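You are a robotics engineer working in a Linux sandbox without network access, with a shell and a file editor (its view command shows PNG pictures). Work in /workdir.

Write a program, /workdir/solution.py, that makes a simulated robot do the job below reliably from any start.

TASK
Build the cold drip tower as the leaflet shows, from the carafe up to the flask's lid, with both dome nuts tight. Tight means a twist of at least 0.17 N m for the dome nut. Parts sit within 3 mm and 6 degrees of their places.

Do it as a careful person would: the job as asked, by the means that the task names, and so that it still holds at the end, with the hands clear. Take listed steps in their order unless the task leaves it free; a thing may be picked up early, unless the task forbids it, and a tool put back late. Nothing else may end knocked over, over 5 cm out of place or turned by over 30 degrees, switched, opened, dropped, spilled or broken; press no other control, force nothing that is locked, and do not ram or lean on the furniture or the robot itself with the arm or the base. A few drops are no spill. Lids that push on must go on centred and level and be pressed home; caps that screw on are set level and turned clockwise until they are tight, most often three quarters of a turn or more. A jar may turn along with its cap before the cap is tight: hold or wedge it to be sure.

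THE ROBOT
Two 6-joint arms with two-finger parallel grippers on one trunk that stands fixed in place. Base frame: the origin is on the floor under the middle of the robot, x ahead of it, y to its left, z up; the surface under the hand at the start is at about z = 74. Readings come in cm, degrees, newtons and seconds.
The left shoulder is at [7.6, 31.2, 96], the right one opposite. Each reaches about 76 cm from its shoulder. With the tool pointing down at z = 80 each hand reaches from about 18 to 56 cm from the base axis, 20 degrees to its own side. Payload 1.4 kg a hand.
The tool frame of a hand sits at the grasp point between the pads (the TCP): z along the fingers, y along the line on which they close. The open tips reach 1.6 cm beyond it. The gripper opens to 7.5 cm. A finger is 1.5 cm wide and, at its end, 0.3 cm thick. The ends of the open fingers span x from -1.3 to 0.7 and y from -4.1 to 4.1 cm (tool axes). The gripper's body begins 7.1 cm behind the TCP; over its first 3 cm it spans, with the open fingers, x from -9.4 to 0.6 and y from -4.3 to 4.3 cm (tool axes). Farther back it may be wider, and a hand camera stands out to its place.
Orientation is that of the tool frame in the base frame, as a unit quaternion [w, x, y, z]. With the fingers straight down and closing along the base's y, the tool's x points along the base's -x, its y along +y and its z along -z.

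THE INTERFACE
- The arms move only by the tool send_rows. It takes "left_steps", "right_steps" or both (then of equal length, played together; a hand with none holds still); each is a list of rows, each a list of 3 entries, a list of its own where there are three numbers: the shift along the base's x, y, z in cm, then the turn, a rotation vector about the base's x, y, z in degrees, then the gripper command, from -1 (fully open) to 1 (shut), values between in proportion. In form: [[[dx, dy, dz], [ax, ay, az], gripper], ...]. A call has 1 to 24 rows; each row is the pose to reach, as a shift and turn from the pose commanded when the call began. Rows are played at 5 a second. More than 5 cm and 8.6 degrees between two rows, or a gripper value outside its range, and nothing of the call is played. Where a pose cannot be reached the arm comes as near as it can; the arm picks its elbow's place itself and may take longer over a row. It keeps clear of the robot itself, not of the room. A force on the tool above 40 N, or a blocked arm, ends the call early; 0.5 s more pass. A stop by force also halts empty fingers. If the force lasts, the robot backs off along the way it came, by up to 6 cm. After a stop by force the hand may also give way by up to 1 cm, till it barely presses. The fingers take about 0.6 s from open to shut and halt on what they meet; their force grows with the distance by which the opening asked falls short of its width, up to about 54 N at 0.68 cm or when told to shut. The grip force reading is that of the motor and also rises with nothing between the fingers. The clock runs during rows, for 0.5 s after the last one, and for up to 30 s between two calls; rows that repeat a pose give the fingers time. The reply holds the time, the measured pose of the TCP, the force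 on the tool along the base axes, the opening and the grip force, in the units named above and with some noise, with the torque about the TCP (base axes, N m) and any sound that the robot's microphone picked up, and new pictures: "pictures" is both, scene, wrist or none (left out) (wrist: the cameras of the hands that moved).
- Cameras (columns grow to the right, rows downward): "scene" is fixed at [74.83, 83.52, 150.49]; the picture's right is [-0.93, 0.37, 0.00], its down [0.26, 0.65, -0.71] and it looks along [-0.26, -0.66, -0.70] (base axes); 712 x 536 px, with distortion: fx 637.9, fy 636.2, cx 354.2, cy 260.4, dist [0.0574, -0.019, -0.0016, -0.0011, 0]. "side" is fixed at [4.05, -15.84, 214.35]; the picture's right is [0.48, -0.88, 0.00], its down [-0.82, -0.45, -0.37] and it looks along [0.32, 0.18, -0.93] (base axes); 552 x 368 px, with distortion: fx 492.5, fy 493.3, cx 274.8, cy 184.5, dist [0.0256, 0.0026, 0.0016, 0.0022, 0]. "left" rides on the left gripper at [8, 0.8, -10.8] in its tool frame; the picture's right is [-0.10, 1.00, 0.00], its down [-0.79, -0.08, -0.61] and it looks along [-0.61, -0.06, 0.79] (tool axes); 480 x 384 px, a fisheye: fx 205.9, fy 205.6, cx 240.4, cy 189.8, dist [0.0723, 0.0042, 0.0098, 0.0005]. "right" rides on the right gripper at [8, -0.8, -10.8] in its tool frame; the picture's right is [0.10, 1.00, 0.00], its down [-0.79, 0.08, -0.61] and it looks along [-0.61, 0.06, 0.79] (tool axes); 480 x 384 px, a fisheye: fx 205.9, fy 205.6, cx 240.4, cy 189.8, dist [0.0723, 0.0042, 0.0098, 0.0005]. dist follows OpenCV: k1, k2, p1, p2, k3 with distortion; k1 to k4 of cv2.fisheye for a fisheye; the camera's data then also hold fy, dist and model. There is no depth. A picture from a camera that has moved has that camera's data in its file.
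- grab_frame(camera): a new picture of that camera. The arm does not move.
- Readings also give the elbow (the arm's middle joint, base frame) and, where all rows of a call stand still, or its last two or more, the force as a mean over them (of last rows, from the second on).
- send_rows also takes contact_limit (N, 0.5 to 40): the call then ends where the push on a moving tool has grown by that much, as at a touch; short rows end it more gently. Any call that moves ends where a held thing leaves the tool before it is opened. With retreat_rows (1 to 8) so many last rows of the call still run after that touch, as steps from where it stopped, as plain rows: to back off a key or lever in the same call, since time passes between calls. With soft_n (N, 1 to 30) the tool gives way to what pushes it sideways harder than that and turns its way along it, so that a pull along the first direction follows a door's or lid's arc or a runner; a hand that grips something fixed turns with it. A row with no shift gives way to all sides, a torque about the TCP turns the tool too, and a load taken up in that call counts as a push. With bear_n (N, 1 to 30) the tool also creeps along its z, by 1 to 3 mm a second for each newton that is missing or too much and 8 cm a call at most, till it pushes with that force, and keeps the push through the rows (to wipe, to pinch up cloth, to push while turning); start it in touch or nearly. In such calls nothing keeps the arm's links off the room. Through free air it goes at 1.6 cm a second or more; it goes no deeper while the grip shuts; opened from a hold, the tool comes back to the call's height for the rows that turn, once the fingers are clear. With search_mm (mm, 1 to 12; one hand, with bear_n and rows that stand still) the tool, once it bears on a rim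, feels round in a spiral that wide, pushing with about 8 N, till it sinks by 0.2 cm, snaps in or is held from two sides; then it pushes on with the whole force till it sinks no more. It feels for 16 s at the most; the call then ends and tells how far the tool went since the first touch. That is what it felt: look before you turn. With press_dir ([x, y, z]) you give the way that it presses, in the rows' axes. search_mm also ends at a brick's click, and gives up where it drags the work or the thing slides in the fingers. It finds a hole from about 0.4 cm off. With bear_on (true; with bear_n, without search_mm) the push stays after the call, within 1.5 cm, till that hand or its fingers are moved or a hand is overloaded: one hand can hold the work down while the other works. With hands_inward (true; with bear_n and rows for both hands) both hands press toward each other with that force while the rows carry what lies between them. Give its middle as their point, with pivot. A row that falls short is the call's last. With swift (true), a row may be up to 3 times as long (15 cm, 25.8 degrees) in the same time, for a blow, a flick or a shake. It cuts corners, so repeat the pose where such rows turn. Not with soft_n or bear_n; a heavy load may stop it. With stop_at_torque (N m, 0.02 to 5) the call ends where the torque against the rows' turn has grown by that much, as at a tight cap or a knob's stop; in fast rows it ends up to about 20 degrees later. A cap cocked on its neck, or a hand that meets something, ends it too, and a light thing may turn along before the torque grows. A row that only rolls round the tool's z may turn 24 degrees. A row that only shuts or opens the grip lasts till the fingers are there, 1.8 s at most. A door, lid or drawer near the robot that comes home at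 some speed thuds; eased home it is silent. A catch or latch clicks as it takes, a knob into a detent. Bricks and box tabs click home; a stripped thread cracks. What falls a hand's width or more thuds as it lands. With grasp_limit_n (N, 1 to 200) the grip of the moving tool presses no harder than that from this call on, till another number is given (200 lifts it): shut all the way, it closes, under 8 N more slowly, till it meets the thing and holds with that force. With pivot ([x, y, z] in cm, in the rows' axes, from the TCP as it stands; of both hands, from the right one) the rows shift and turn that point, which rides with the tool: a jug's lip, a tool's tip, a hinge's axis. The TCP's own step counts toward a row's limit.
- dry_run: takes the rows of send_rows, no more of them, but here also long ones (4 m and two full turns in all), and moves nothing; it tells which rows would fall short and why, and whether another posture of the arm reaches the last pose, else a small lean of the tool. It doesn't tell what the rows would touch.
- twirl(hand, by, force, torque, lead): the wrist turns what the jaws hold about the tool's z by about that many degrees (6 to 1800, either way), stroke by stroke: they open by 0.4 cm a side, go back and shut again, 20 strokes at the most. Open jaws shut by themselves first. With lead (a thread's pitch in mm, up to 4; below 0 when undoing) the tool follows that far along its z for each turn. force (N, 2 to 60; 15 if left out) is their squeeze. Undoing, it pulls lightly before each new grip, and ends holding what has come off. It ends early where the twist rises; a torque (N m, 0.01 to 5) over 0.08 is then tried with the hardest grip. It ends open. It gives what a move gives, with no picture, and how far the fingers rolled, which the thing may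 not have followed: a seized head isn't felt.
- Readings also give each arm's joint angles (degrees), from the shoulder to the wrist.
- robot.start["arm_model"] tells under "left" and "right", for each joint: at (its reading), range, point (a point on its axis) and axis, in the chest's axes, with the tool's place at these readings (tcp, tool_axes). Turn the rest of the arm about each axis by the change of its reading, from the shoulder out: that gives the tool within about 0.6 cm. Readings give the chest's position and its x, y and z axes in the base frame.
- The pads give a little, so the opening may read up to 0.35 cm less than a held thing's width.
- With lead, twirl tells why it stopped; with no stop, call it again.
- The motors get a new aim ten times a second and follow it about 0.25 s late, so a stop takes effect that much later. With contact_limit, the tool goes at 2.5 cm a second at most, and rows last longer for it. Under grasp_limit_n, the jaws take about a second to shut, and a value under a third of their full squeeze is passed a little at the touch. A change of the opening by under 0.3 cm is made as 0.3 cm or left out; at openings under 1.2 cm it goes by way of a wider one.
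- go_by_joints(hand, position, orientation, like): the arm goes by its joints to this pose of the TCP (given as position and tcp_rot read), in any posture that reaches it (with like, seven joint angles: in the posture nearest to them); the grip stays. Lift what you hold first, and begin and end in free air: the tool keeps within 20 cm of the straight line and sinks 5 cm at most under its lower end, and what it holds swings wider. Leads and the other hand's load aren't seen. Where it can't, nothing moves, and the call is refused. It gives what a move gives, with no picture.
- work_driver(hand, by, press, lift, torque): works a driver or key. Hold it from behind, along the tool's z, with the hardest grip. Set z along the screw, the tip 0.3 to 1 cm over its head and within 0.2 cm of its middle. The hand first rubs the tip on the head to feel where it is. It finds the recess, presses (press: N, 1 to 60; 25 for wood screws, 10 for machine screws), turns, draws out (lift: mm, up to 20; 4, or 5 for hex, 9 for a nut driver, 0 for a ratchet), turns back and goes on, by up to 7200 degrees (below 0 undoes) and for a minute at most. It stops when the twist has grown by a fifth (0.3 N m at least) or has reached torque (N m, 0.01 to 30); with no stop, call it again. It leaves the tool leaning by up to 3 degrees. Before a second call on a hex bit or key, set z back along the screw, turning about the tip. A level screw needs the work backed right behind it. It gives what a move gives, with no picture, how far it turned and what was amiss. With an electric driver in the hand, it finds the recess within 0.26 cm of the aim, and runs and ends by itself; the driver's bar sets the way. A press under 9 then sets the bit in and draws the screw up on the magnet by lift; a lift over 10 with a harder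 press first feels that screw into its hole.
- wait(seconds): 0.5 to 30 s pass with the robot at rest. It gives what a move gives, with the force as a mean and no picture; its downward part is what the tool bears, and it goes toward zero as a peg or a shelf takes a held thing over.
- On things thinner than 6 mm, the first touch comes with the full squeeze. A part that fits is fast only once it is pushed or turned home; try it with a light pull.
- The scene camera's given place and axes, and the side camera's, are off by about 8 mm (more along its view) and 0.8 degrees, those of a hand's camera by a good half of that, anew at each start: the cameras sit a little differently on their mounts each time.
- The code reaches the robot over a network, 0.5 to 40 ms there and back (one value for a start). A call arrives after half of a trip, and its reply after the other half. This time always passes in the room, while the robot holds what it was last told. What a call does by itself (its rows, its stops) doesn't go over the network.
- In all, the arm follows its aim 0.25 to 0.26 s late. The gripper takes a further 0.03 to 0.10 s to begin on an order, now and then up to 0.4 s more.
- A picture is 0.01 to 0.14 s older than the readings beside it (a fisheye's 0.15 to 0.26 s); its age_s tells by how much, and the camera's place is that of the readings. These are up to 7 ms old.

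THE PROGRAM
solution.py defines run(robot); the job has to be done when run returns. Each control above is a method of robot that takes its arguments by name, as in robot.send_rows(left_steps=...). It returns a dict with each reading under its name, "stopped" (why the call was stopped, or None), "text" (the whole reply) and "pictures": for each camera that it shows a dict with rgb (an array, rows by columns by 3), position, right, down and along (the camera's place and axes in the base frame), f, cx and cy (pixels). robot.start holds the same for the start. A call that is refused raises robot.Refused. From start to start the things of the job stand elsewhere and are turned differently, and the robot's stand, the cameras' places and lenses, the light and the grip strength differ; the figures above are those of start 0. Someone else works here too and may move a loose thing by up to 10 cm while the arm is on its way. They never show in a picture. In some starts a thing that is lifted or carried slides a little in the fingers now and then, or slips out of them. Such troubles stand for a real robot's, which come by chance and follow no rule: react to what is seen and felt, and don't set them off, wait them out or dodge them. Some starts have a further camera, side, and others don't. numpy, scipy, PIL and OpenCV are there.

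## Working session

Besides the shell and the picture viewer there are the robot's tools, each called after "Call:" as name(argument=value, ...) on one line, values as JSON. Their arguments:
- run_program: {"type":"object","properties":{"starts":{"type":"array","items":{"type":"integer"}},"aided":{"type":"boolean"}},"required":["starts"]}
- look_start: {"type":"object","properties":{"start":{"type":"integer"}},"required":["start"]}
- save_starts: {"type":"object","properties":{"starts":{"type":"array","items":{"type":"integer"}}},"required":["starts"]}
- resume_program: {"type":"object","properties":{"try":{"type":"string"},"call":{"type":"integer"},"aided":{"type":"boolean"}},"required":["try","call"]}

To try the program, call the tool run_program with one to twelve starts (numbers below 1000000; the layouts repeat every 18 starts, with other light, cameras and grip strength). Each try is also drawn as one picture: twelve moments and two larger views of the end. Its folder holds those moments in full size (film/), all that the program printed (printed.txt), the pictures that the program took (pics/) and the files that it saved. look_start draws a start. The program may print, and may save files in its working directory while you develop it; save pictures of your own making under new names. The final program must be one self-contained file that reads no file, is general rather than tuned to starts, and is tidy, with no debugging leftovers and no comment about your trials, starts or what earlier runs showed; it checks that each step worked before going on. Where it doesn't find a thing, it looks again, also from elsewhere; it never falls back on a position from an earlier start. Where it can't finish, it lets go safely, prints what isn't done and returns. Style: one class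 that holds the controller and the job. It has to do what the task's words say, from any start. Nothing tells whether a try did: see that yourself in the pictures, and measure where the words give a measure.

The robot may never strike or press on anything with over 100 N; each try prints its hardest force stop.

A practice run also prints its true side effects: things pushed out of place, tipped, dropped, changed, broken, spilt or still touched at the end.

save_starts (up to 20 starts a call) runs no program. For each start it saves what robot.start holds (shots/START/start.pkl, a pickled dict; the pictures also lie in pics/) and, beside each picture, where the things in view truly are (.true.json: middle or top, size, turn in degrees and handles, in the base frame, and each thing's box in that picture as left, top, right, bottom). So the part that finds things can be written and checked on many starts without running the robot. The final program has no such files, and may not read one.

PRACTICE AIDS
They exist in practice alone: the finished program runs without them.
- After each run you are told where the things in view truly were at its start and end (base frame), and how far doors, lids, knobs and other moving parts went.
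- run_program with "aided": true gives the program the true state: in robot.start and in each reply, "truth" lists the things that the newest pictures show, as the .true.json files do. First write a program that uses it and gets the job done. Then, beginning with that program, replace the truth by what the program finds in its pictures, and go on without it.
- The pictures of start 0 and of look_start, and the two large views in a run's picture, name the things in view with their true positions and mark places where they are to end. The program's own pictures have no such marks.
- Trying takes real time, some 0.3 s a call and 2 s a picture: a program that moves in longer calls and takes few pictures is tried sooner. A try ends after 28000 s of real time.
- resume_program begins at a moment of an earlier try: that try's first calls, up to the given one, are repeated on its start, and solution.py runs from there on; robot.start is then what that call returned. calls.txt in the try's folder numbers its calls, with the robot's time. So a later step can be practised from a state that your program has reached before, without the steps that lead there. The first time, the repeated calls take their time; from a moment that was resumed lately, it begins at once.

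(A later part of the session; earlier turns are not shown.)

```bash
cd /workdir/dev && cat plan.py
```

```text
from geo import *
from arm import *
from shapes import *

# ---------------------------------------------------------------- clearances and routes

# The room that each solid of a hand (tips, shanks, roots, body, camera), the arm and a held thing need for close work.
ROOM_NEEDED = np.array([0.15, 0.15, 0.35, 0.35, 0.6, 0.6, 0.7, 0.7, 0.9, 0.9, 0.9, 1.2, 0.5])
MARGIN_NEEDED = 3.0
ROUTE_GAP = 2.5
STAND = box((-40, 17.5), (-45, 45), (0, 87))


def room_round(tray):
    """The robot's stand, and the leaflet and the wall that border on the right-hand tray."""
    frame = pose(yaw(wrap(heading(tray.T[:3, 1]), 90)), tray.T[:3, 3])
    leaflet = [(x - 0.085 * y, y, z) for x, z in ((22, 0), (32, 40), (50, 0), (50, 40)) for y in (-35, 23)]
    wall = itertools.product((-80, 80), (-60, -25), (-74, 120))
    return [STAND, hull(apply(frame, leaflet)), hull(apply(frame, list(wall)))]


def balls_of(things, swell=0.0):
    return np.vstack([np.zeros((0, 4))] + [np.c_[apply(t.T, t.shape.balls[:, :3]), t.shape.balls[:, 3] + swell] for t in things])


def arm_balls(side, T, gap):
    """Balls that stand for an arm and its hand as the other arm's obstacle."""
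    hand = hand_shape(side, round(gap))
    points = np.vstack([hand.corners, hand.balls[::5, :3]])
    balls = [np.c_[apply(T, points), np.full(len(points), 2.5)]]
    joints = posture(side, T)
    if joints is not None:
        centres, radii = link_balls(joints)
        balls.append(np.c_[centres, radii + 2.5])
    return np.vstack(balls)


def depth_in(planes, points):
    """About how far each point lies outside a convex solid, or outside each of a stack of them."""
    return (planes[..., :3] @ points.T + planes[..., 3:]).max(-2)


def clearances(side, T, gap, scene, load=None):
    """How far each solid of the hand, the arm and the load are from all obstacles, and the joints from their limits."""
    balls, room = scene.balls, scene.room
    joints = posture(side, T) and posture(side, twisted(T, -error_rates(side, T) @ scene.errors[side]))
    gaps = np.full(len(ROOM_NEEDED), 9.0)
    if joints is None or joints.margin < 0:
        return -gaps, -90.0
    hand = hand_shape(side, round(gap, 1))
    local = apply(inverse(T), balls[:, :3])
    near = (np.abs(local - hand.middle) < np.array([13, 10, 13]) + balls[:, 3:]).all(1)
    if near.any():
        gaps[:-2] = (depth_in(hand.planes, local[near]) - balls[near, 3]).min(1)
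    corners = apply(T, hand.corners)
    centres, radii = link_balls(joints)
    free = np.min([corners[:, 2] - TABLE - TRAY_FLOOR] + [depth_in(solid.planes, corners) for solid in room], 0)
    np.minimum.at(gaps, hand.owners, free)
    gaps[-2] = min([(depth_in(solid.planes, centres[2:]) - radii[2:]).min() for solid in room] + [9.0])
    if len(balls):
        gaps[-2] = min(gaps[-2], ((cdist(centres, balls[:, :3]) - balls[:, 3]).min(1) - radii).min())
    if load is not None:
        outer, corners = load.shape.outer, apply(T @ load.grip, load.shape.outer.corners)
        gaps[-1] = min([corners[:, 2].min() - TABLE - TRAY_FLOOR] + [depth_in(solid.planes, corners).min() for solid in room])
        if len(balls):
            gaps[-1] = min(gaps[-1], (depth_in(outer.planes, apply(inverse(load.grip), local)) - balls[:, 3]).min())
    return gaps, joints.margin


def ease(side, stations, scene):
    """How comfortable the worst of these (pose, finger gap) pairs is: 1 will just do, 3 is plenty."""
    worst = 3.0
    for T, gap in stations:
        gaps, margin = clearances(side, T, gap, scene)
        worst = min(worst, (gaps / ROOM_NEEDED).min(), margin / MARGIN_NEEDED)
        if worst < 0:
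            break
    return worst


def pose_distance(A, B):
    return norm(A[:3, 3] - B[:3, 3]) + 8 * norm(A[:3, :3] - B[:3, :3])


def way_out(T, room_at):
    """The nearest pose in the open that a straight move up or back reaches from T, or T itself."""
    gap, margin = room_at(T)
    back, ways = -toward(azimuth_of(T)), []
    for direction in (UP, unit(2 * UP + back), unit(UP + back), unit(UP + 3 * back), back):
        for distance in np.arange(0, 20, 0.75):
            here, free = room_at(shifted(T, distance * direction))
            if here < min(gap - 0.15, 1.0) or free < min(margin - 0.5, MARGIN_NEEDED):
                break
            if here >= ROUTE_GAP + 0.2:
                ways.append(distance * direction)
                break
    return shifted(T, min(ways, key=norm, default=0))


def find_route(start, goal, room_at, random):
    """Poses that lead from the start to the goal in straight legs; room_at gives a pose's clearance and joint margin."""
    ends = [(T, *room_at(T)) for T in (start, goal)]

    def fits(T):
        gap, margin = room_at(T)
        return (gap >= min([ROUTE_GAP] + [g - 0.15 + 0.25 * max(norm(T[:3, 3] - E[:3, 3]) - 1, 0) for E, g, _ in ends])
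                and margin >= min([MARGIN_NEEDED] + [m - 0.5 for _, _, m in ends if m > 0]))

    def free(A, B):
        steps = steps_between(A, B, 1.5, 5)[:-1]
        return all(fits(T) for T in steps[2::5] + steps)

    if free(start, goal):
        return [goal]
    trees = [[start]], [[goal]]
    whole = twist_between(start, goal)
    for attempt in range(900):
        T = twisted(start, whole * np.clip(random.uniform(-0.4, 1.4), 0, 1))
        spread = random.uniform(0.2, 1 + attempt / 150)
        step = random.standard_normal(5) * [7, 7, 6, 18, 12] * spread
        T = pose(yaw(step[3]) @ T[:3, :3] @ turn([0, step[4], 0]), T[:3, 3] + step[:3] + spread * np.array([-2, 0, 4]))
        if not fits(T):
            continue
        joined = []
        for tree in trees:
            nearest = sorted(tree, key=lambda branch: pose_distance(branch[-1], T))[:2]
            joined.append(next((branch + [T] for branch in tree[:1] + nearest if free(branch[-1], T)), None))
            tree += [joined[-1]] if joined[-1] else []
        if all(joined):
            path, route = joined[0] + joined[1][-2::-1], []
            while len(path) > 1:
                path = path[next(k for k in range(len(path) - 1, 0, -1) if k == 1 or free(path[0], path[k])):]
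                route.append(path[0])
            return route
    return None


def eased_steps(poses, strides):
    """Rows along a path that slow down at its ends and corners."""
    rows = []
    for A, B, stride in zip(poses, poses[1:], np.broadcast_to(strides, len(poses) - 1)):
        twist = twist_between(A, B)
        count = max(1, int(np.ceil(1.5 * max(norm(twist[:3]) / stride, norm(twist[3:]) / 8))))
        rows += [twisted(A, twist * t * t * (3 - 2 * t)) for t in np.arange(1, count + 1) / count]
    return rows


# ---------------------------------------------------------------- how each part is handled


def handling(width, heights, tilts, squeeze, entry, rise=1.0, slack=1.4, short=0.0, press=0.0):
    """The fingertips reach down to one of these heights on a part, where it is so wide, and lean by one of the tilts.

    The part first touches its seat when it is entry above it. The fingers bring it to within short, open by slack and rise."""
    return Record(width=width, heights=heights, tilts=tilts, squeeze=squeeze, entry=entry, rise=rise, slack=slack,
                  short=short, press=press)


HANDLING = dict(
    carafe=handling(5.84, (3.2,), (45, 40, 52, 33), 20, 0.55),
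    collar=handling(5.0, (0.7,), (36, 42, 30, 24), 20, 0.9),
    shelf=handling(2.7, (-0.25,), (33, 39, 27, 45, 51), 40, 14.1, rise=3.0, slack=-1.9),
    beaker=handling(5.6, (3.6,), (45, 40, 52, 33), 20, 1.2),
    filter=handling(1.38, (3.2,), (26, 32, 20), 20, 5.5, rise=3.5, slack=0.6),
    dish=handling(5.8, (0.7,), (36, 42, 30, 24), 20, 0.65, short=0.25),
    spacer=handling(1.58, (6.0, 4.5), (45, 52, 38, 60), 15, 12.9),
    nut=handling(2.4, (0.35,), (36, 42, 30), 20, 1.1, short=0.65),
    valve=handling(4.96, (2.5,), (40, 46, 33), 25, 2.17),
    seal=handling(4.42, (1.35,), (38, 44, 32), 5, 1.46, short=1.15),
    flask=handling(5.78, (5.0, 3.6), (48, 55, 42), 25, 2.75),
    lid=handling(1.56, (1.8,), (44, 49, 38), 25, 0.65))
FINGERTIP = np.array([0.65, 0, 1.62])
SPINS = [pose(yaw(angle)) for angle in np.arange(0, 360, 7.5)]


def grasp_frame(name, height, tilt):
    """The tool's pose in a part's frame, coming from the part's -x."""
    axes = tool_axes(0, tilt)
    return pose(axes, [0.032 * tilt - 1.05 if name == 'shelf' else 0.1, 0, height] - axes @ FINGERTIP)


def opening_for(name):
    how = HANDLING[name]
    return how.width + how.slack if how.slack < 0 else min(7.5, how.width + 2.2)


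def standoff(thing, grasp):
    """The pose above a grasp from which the fingertips just clear the thing."""
    axis = thing.T[:3, 2] if thing.name == 'shelf' else UP
    top = (apply(thing.T, thing.shape.outer.corners) @ axis).max()
    return shifted(grasp, (top + 2.8 - grasp[:3, 3] @ axis) * axis)


def leaving(thing, T):
    """The poses by which a hand withdraws from a part that it has let go."""
    up = raised(T, HANDLING[thing.name].rise)
    return [up, shifted(up, -(min(thing.shape.radius, 3) + 2.5) * toward(azimuth_of(T)))]


def pick_stations(thing, grasp):
    gap = opening_for(thing.name)
    above = standoff(thing, grasp)
    return [(grasp, gap), ((grasp + above) / 2, gap), (above, gap), (raised(grasp, 4.5), gap)]


def seat_stations(thing, T, entry):
    how = HANDLING[thing.name]
    T, opened = raised(T, how.short), min(7.5, how.width + how.slack)
    heights = np.linspace(entry + 2 - how.short, 0, 2 + int(entry / 3))
    return [(T, opened)] + [(raised(T, h), how.width) for h in heights] + [(A, opened) for A in leaving(thing, T)]


def best_pose(side, candidates, stations_of, scene):
    """The most comfortable of these tool poses, with a liking for those that point away from the shoulder."""
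    best = -9.0, None
    aside = [abs(wrap(azimuth_of(T) - heading(T[:3, 3] - SHOULDERS[side]))) / 90 + abs(T[2, 1]) for T in candidates]
    for k in np.argsort(aside):
        if aside[k] < 1.2 and 3 - aside[k] > best[0]:
            score = ease(side, stations_of(candidates[k]), scene)
            score -= aside[k] * np.clip(score - 1, 0.1, 1)
            best = max(best, (score, candidates[k]), key=lambda pair: pair[0])
    return best


def seat_pose(side, thing, grip, place, entry, scene):
    """The best pose of the tool that puts a thing, which it holds at this grip, in its place."""
    candidates = [place @ spin @ inverse(grip) for spin in (SPINS if thing.shape.round else SPINS[::24])]
    return best_pose(side, candidates, lambda T: seat_stations(thing, T, entry), scene)


def plan_transfer(thing, place, entry, scene):
    """The arm and the grasp that suit both the thing where it lies and its place."""
    how, best = HANDLING[thing.name], Record(score=-9.0, worst=-9.0)
    for rank, (tilt, height) in enumerate(itertools.product(how.tilts, how.heights)):
        grasps = [thing.T @ spin @ grasp_frame(thing.name, height, tilt) for spin in SPINS]
        for side, choice in itertools.product(SHOULDERS, [grasps] if thing.shape.round else [[T] for T in grasps]):
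            picking, grasp = best_pose(side, choice, lambda T: pick_stations(thing, T), scene)
            dislike = 0.1 * rank + max(abs(heading(thing.T[:3, 3] - SHOULDERS[side])) - 40, 0) / 50
            if picking - dislike > best.score:
                seating, _ = seat_pose(side, thing, inverse(grasp) @ thing.T, place, entry, scene)
                score = min(picking, seating) + 0.1 * max(picking, seating) - 0.3 - dislike
                if score > best.score:
                    best = Record(score=score, worst=min(picking, seating), side=side, grasp=inverse(thing.T) @ grasp)
    return best


def turning_pose(place, azimuth, tilt):
    return pose(yaw(azimuth), place[:3, 3]) @ grasp_frame('nut', HANDLING['nut'].heights[0], tilt)


def widest_stroke(side, place, scene):
    """The tilt at which the hand can swing farthest round a nut, and the azimuths at which that swing begins and ends."""
    bearing, strokes = heading(place[:3, 3] - SHOULDERS[side]), []
    for tilt, bias in itertools.product((36, 44, 52, 28), (0, 30, -30)):
        def free(azimuth):
            return ease(side, [(raised(turning_pose(place, azimuth, tilt), h), opening_for('nut')) for h in (0.3, 0.9)], scene) > 1.3

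        ends = [list(itertools.takewhile(free, bearing + np.arange(bias, sign * 71, sign * 5))) for sign in (1, -1)]
        strokes += [Record(tilt=tilt, first=ends[0][-1], last=ends[1][-1])] if ends[0] else []
    return max(strokes, key=lambda stroke: stroke.first - stroke.last, default=None)
```

```bash
cd /workdir/dev && sed -n 1,345p job.py
```

```text
from geo import *
from arm import *
from shapes import *
from vision import *
from plan import *

# ---------------------------------------------------------------- the job

SIDES = ('left', 'right')
OTHER = {'left': 'right', 'right': 'left'}
OUTWARD = {'left': 1, 'right': -1}
OPEN = 7.5
SAG = 0.2
NUT_TORQUE = 0.17

# Each arm's errors: six joint offsets, a constant twist, and a twist that wanders as the arm moves.
ARM_ERRORS = {'left': slice(0, 18), 'right': slice(18, 36)}
WANDER = np.array([0.14, 0.14, 0.14, 0.45, 0.45, 0.45])
ARM_SPREAD = np.concatenate([[0.5, 0.4, 0.4, 2.2, 1.6, 2.8], [0.25, 0.35, 0.45, 0.7, 0.7, 0.7], WANDER])
CLEAR_SHARE, SURE_SHARE, FOUND_SHARE, ABSENT_SHARE, FIND_QUALITY = 0.8, 0.66, 0.55, 0.42, 0.58
SLIP = np.diag([0.5, 0.5, 0.6, 8, 8, 4]) ** 2

# The loose parts; those that look alike are told apart together.
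KIT = (['shelf', 'shelf'], ['spacer', 'spacer'], ['valve'], ['flask', 'beaker', 'carafe'], ['dish', 'collar', 'filter'],
       ['seal'], ['lid'], ['nut', 'nut'])

# Where both hands look from at first: ahead, aside, turned outward, leaned.
LOOKOUTS = ((33, 23, -12, 22), (26, 26, -5, 10), (36, 28, 10, 30), (38, 18, -20, 35))

# Where a hand waits: ahead, aside, up, turned outward, leaned.
RESTS = ((32, 28, 104, 10, 25), (29, 42, 104, 25, 25), (36, 36, 116, 10, 48))

# The leaflet: each part, what it sits on, where, and how far above that it first touches where this differs from the usual.
LEAFLET = (('carafe', 'base', 0, BASE_TOP - 0.55), ('collar', 'carafe', 0, 7.69), ('shelf', 'base', 0, SLEEVE_TOP),
           ('beaker', 'shelf', 0, 0.0), ('filter', 'beaker', 0, 1.68), ('dish', 'beaker', 0, 6.54),
           ('spacer', 'base', 1, SLEEVE_TOP + 1.2), ('spacer', 'base', -1, SLEEVE_TOP + 1.2), ('shelf', 'base', 0, SLEEVE_TOP + 11.7),
           ('nut', 'base', 1, SLEEVE_TOP + 12.9), ('nut', 'base', -1, SLEEVE_TOP + 12.9), ('valve', 'shelf', 0, -0.97),
           ('seal', 'valve', 0, 2.54), ('flask', 'seal', 0, -0.5), ('lid', 'flask', 0, 8.85))


def spread_of(across, height, lean, spin=0.0):
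    return np.diag(np.array([across, across, height, lean, lean, spin]) ** 2)


def both_ways(R):
    return np.kron(np.eye(2), R)


class TowerBuilder:
    """Builds the cold drip tower. A Kalman filter over the arms' errors and the things' poses joins all that the hand
    cameras see; every move is planned round the things as the filter has them."""

    def __init__(self, robot):
        self.robot = robot
        self.reply = robot.start
        self.random = np.random.default_rng(1)
        self.command = {side: self.reading(side) for side in SIDES}
        self.fingers = {side: -1.0 for side in SIDES}
        self.errors = np.zeros(36)
        self.P = np.diag(np.tile(ARM_SPREAD, 2) ** 2)
        self.mount = {}
        self.cast = {side: np.zeros(2) for side in SIDES}
        self.things, self.trays, self.tower, self.room = [], [], [], [STAND]

    # ------------------------------------------------------------ what is where

    def reading(self, side):
        w, x, y, z = self.reply[side + '_tcp_rot']
        return pose(Rotation.from_quat([x, y, z, w]).as_matrix(), self.reply[side + '_position'])

    def gap(self, side):
        return float(np.clip(self.reply[side + '_finger_gap'], 0, OPEN))

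    def arm_rate(self, side, T):
        """How the filter's errors twist the true tool away from a reading T."""
        H = np.zeros((6, len(self.P)))
        H[:, ARM_ERRORS[side]] = error_rates(side, T)
        return H

    def tool(self, side):
        T = self.reading(side)
        return twisted(T, self.arm_rate(side, T)[:, :36] @ self.errors)

    def aim(self, side, goal):
        """The reading at which the tool is truly at the goal."""
        T = goal
        for _ in range(2):
            T = twisted(goal, -self.arm_rate(side, T)[:, :36] @ self.errors)
        return T

    def tool_rate(self, side, point):
        T = self.reading(side)
        return lever(point - T[:3, 3]) @ self.arm_rate(side, T)

    def thing_rate(self, thing):
        H = np.zeros((6, len(self.P)))
        H[:, thing.slot] = np.eye(6)
        if thing.holder:
            H = both_ways(self.tool(thing.holder)[:3, :3]) @ H + self.tool_rate(thing.holder, thing.T[:3, 3])
        return H

    def held(self, side):
        return next((thing for thing in self.things if thing.holder == side), None)

    def follow_hands(self):
        for thing in self.things:
            if thing.holder:
                thing.T = self.tool(thing.holder) @ thing.grip

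    def admit(self, thing, spread):
        size = len(self.P)
        thing.slot = slice(size, size + 6)
        self.P = np.pad(self.P, (0, 6))
        self.P[thing.slot, thing.slot] = spread
        (self.trays if thing.name == 'tray' else self.things).append(thing)

    def loosen(self, thing, spread):
        """Allows for a thing having moved by itself."""
        R = both_ways(self.tool(thing.holder)[:3, :3].T if thing.holder else np.eye(3))
        self.P[thing.slot, thing.slot] += R @ spread @ R.T

    def loosen_tower(self, across, spin):
        H = np.zeros((len(self.P), 6))
        for thing in self.tower:
            H[thing.slot] = lever(thing.T[:3, 3] - self.tower[0].T[:3, 3])
        self.P += H @ spread_of(across, 0, 0, spin) @ H.T

    def hand_over(self, thing, side):
        """From now on the thing rides with this hand, or with none."""
        H = self.thing_rate(thing)
        if side:
            H = both_ways(self.tool(side)[:3, :3].T) @ (H - self.tool_rate(side, thing.T[:3, 3]))
        F = np.eye(len(self.P))
        F[thing.slot] = H
        self.P = F @ self.P @ F.T
        thing.holder, thing.grip = side, inverse(self.tool(side)) @ thing.T if side else None

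    def correct(self, H, information, evidence):
        PH = self.P @ H.T
        gain = PH @ np.linalg.inv(np.eye(len(H)) + information @ H @ PH)
        change = gain @ evidence
        self.P -= gain @ information @ PH.T
        self.P = (self.P + self.P.T) / 2
        self.errors += change[:36]
        for thing in self.things + self.trays:
            if thing.holder:
                thing.grip = twisted(thing.grip, change[thing.slot])
            else:
                thing.T = twisted(thing.T, change[thing.slot])
        self.follow_hands()

    def constrain(self, H, miss, spread):
        """Takes in that the twists H should make up for this miss, give or take the spread."""
        information = np.diag(np.asarray(spread, float) ** -2)
        self.correct(H, information, information @ miss)

    def wander(self, side, before):
        twist = twist_between(before, self.reading(side))
        if norm(twist[:3]) + norm(twist[3:]) / 3 < 0.03:
            return
        keep = np.exp(-norm(twist[:3]) / 20 - norm(twist[3:]) / 60) * np.repeat([0.9, 0.97], 3)
        index = np.arange(ARM_ERRORS[side].stop - 6, ARM_ERRORS[side].stop)
        self.errors[index] *= keep
        self.P[index] *= keep[:, None]
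        self.P[:, index] *= keep
        self.P[index, index] += WANDER ** 2 * (1 - keep ** 2)

    # ------------------------------------------------------------ looking

    def view(self, side):
        picture = self.robot.grab_frame(camera=side)['pictures'][side]
        self.mount.setdefault(side, inverse(self.reading(side)) @ camera_pose(picture))
        view = make_view(picture, self.tool(side) @ self.mount[side], self.cast[side])
        view.side = side
        return view

    def hand(self, side):
        return Record(T=self.tool(side), shape=hand_shape(side, round(self.gap(side), 1)))

    def blockers(self, thing):
        return [other for other in self.things if other is not thing] + [self.hand(side) for side in SIDES]

    def squash(self, thing):
        """The rubber seal gets narrower between the fingers."""
        if thing.name != 'seal' or not thing.holder:
            return np.eye(4)
        across = thing.grip[1, :3]
        return pose(np.eye(3) - max(1 - (self.gap(thing.holder) + 0.1) / HANDLING['seal'].width, 0) * np.outer(across, across))

    def sight(self, view, thing, window=None):
        """Fits a thing to a picture and takes in the result. True if it is there, False if not, None if out of sight."""
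        if any(within(thing, other) for other in self.things):
            return None
        H = self.thing_rate(thing) - self.tool_rate(view.side, thing.T[:3, 3])
        expected = H @ self.P @ H.T
        leeway = spread_of(0.12, 0.1, 5 / thing.shape.size, 0 if thing.shape.round else 5 / thing.shape.size)
        result = fit_thing(view, thing, expected + leeway if window is None else window, self.blockers(thing), self.squash(thing))
        if thing.holder and result and result.share < CLEAR_SHARE:
            slipped = fit_thing(view, thing, expected + SLIP, self.blockers(thing), self.squash(thing))
            if slipped and slipped.share > max(result.share + 0.12, SURE_SHARE) and slipped.count > 0.6 * result.count:
                self.loosen(thing, SLIP)
                result, expected = slipped, expected + SLIP
        if result is None or result.share < FOUND_SHARE:
            return False if result and result.count > 30 and result.share < ABSENT_SHARE else None
        ray = middle_of(thing) - view.eye[:3, 3]
        noise = spread_of(0.001 * norm(ray), 0.001 * norm(ray), 1.5 / thing.shape.size, 1.5 / thing.shape.size)
        noise[:3, :3] += np.outer(ray, ray) * 0.004 ** 2
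        soften = np.linalg.inv(np.eye(6) + result.information @ noise)
        information, evidence = soften @ result.information, soften @ result.evidence
        gains = [evidence @ S @ np.linalg.solve(np.eye(6) + information @ S, evidence) for S in (expected, expected + 9 * leeway)]
        if window is None and gains[1] - gains[0] > 20:
            if result.share < SURE_SHARE:
                return None
            self.loosen(thing, 4 * leeway)
        self.correct(H, information, evidence)
        view.eye = self.tool(view.side) @ self.mount[view.side]
        return True

    def look(self, side, *things, without=None):
        """Takes a picture, finds the camera's place from the things round it, and notes whether these things are seen."""
        view = self.view(side)

        def prominence(thing):
            ray = middle_of(thing) - view.eye[:3, 3]
            return min(thing.shape.size, 7) / max(norm(ray), 12) * (unit(ray) @ view.eye[:3, 2] > 0.45)

        landmarks = [t for t in self.things if not t.holder and not among(t, (*things, without)) and prominence(t) > 0.09]
        for thing in sorted(landmarks, key=prominence, reverse=True)[:4]:
            self.sight(view, thing)
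        view.seen = [self.sight(view, thing) for thing in things]
        return view

    def missing(self, names):
        """Those of these names, each as often as it is listed, for which no thing is known."""
        known = [thing.name for thing in self.things]
        return [name for k, name in enumerate(names) if names[:k + 1].count(name) > known.count(name)]

    def standing(self, thing, rest):
        """Sets a thing down on what lies under it, and gives how well that fixes its pose."""
        inside = min([beyond(tray, thing.T[:3, 3]) for tray in self.trays] + [9.0])
        if thing.name == 'shelf':
            return spread_of(3, 0.8, 9, 10)
        level = pose(turn(swing(thing.T[:3, :3] @ rest[2, :3], UP)) @ thing.T[:3, :3], [*thing.T[:2, 3], TABLE + rest[2, 3]])
        if thing.shape.size > 15:
            thing.T = level
            return spread_of(3, 0.03, 0.1, 10)
        thing.T = level if inside < 0 else raised(level, -TRAY_FLOOR)
        return spread_of(3, 0.3, 4, 10) if abs(inside) < thing.shape.radius or rest[2, 2] < 0.9 else spread_of(3, 0.05, 0.4)

    def find(self, view, names, centre, reach, rests_of=upright_rests):
        """Searches a picture, round a point of the table, for things of these names, and admits those that it shows."""
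        blockers, options = self.blockers(None), {}
        mask = covered(view, blockers)
        for name in set(names):
            size, rests = SHAPES[name].size, rests_of(name)
            step = 0.55 if size < 8 else 1.0 if name != 'tray' else 1.5
            window = spread_of(0.8, 0.6, 8, 4) if name == 'shelf' else spread_of(0.6 * step, 0.2, 1.5, 4 * (len(rests) > 1))
            options[name] = [Record(quality=FIND_QUALITY, thing=None)]
            for _, T, rest in scan(view, name, rests, table_cells(centre[:2] - reach, centre[:2] + reach, step), step, mask):
                result = fit_thing(view, body(name, T), window, blockers)
                if result is not None and result.count > 12 + size:
                    quality = result.share * (0.4 + 0.6 * result.tint) * result.count / (result.count + 2)
                    thing = body(name, result.T)
                    if not any(overlap(thing, other) for other in self.things):
                        options[name].append(Record(quality=quality, thing=thing, rest=rest, window=window / 4))
        choices = [choice for choice in itertools.product(*(options[name] for name in names))
                   if not any(a.thing and b.thing and overlap(a.thing, b.thing) for a, b in itertools.combinations(choice, 2))]
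        for option in max(choices, key=lambda choice: sum(option.quality for option in choice)):
            if option.thing:
                self.admit(option.thing, self.standing(option.thing, option.rest))
                if not self.sight(view, option.thing, option.window):
                    self.forget(option.thing)

    def find_parts(self, view, centre, reach, rests_of=upright_rests):
        for group in KIT:
            if self.missing(group):
                self.find(view, self.missing(group), centre, reach, rests_of)

    def forget(self, thing):
        self.things, self.trays = ([other for other in kept if other is not thing] for kept in (self.things, self.trays))

    # ------------------------------------------------------------ moving

    def take(self, reply):
        before = {side: self.reading(side) for side in SIDES}
        self.reply = {**self.reply, **reply}
        for side in SIDES:
            self.wander(side, before[side])
        self.follow_hands()

    def lag(self, side):
        return twist_between(self.reading(side), self.command[side])

    def play(self, paths, **options):
        """Sends each hand along its commanded poses. Tells why it was cut short, if it was."""
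        count = max(map(len, paths.values()))
        for first in range(0, count, 24):
            rows, lags = {}, {side: self.lag(side) for side in paths}
            for side, path in paths.items():
                chunk = (path + path[-1:] * count)[first:min(first + 24, count)]
                twists = [twist_between(self.command[side], T).tolist() for T in chunk]
                rows[side + '_steps'] = [[twist[:3], twist[3:], self.fingers[side]] for twist in twists]
                self.command[side] = chunk[-1]
            reply = self.robot.send_rows(**rows, **options)
            self.take(reply)
            cut = reply['stopped'] or next((key for key in reply if 'out of reach' in key), None)
            if cut:
                for side in paths:
                    self.command[side] = twisted(self.reading(side), lags[side] * (not reply['stopped']))
                return cut
        return None

    def drive(self, paths, **options):
        cut = self.play(paths, **options)
        if cut:
            raise RuntimeError(cut)

    def glide(self, side, goals, strides):
        """Moves through true poses of the tool in straight legs, and comes to rest."""
        rows = eased_steps([self.command[side]] + [self.aim(side, T) for T in goals], strides)
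        self.drive({side: rows + rows[-1:]})

    def approach(self, side, goal, lead=None, stride=0.8):
        """Goes to a true pose nearby. The command keeps its present lead over the soft joints, or takes this one."""
        target = twisted(self.aim(side, goal), self.lag(side) if lead is None else lead)
        self.drive({side: steps_between(self.command[side], target, stride, 3) + [target]})

    def settle(self, side, goal, across, height):
        for _ in range(3):
            miss = twist_between(self.tool(side), goal)
            if norm(miss[:2]) > across or abs(miss[2]) > height or norm(miss[3:]) > 1.5:
                self.approach(side, goal)

    def wiggle(self, side, goal, lead, push, radius):
        """Bears down at a pose with this force and circles round it."""
        centre = twisted(self.aim(side, goal), lead + give(side, goal, -push * UP))
        swell = radius * np.array([0, 0.6, 1, 1, 1, 1, 1, 1, 0.8, 0.6, 0.3, 0, 0])
        self.drive({side: steps_between(self.command[side], centre, 0.5, 3)
                    + [shifted(centre, r * toward(70 * k)) for k, r in enumerate(swell)]})

    def set_fingers(self, side, gap, **options):
        self.fingers[side] = float(np.clip(1 - 2 * gap / OPEN, -1, 1))
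        self.play({side: [self.command[side]]}, **options)

    def scene(self, *balls):
```

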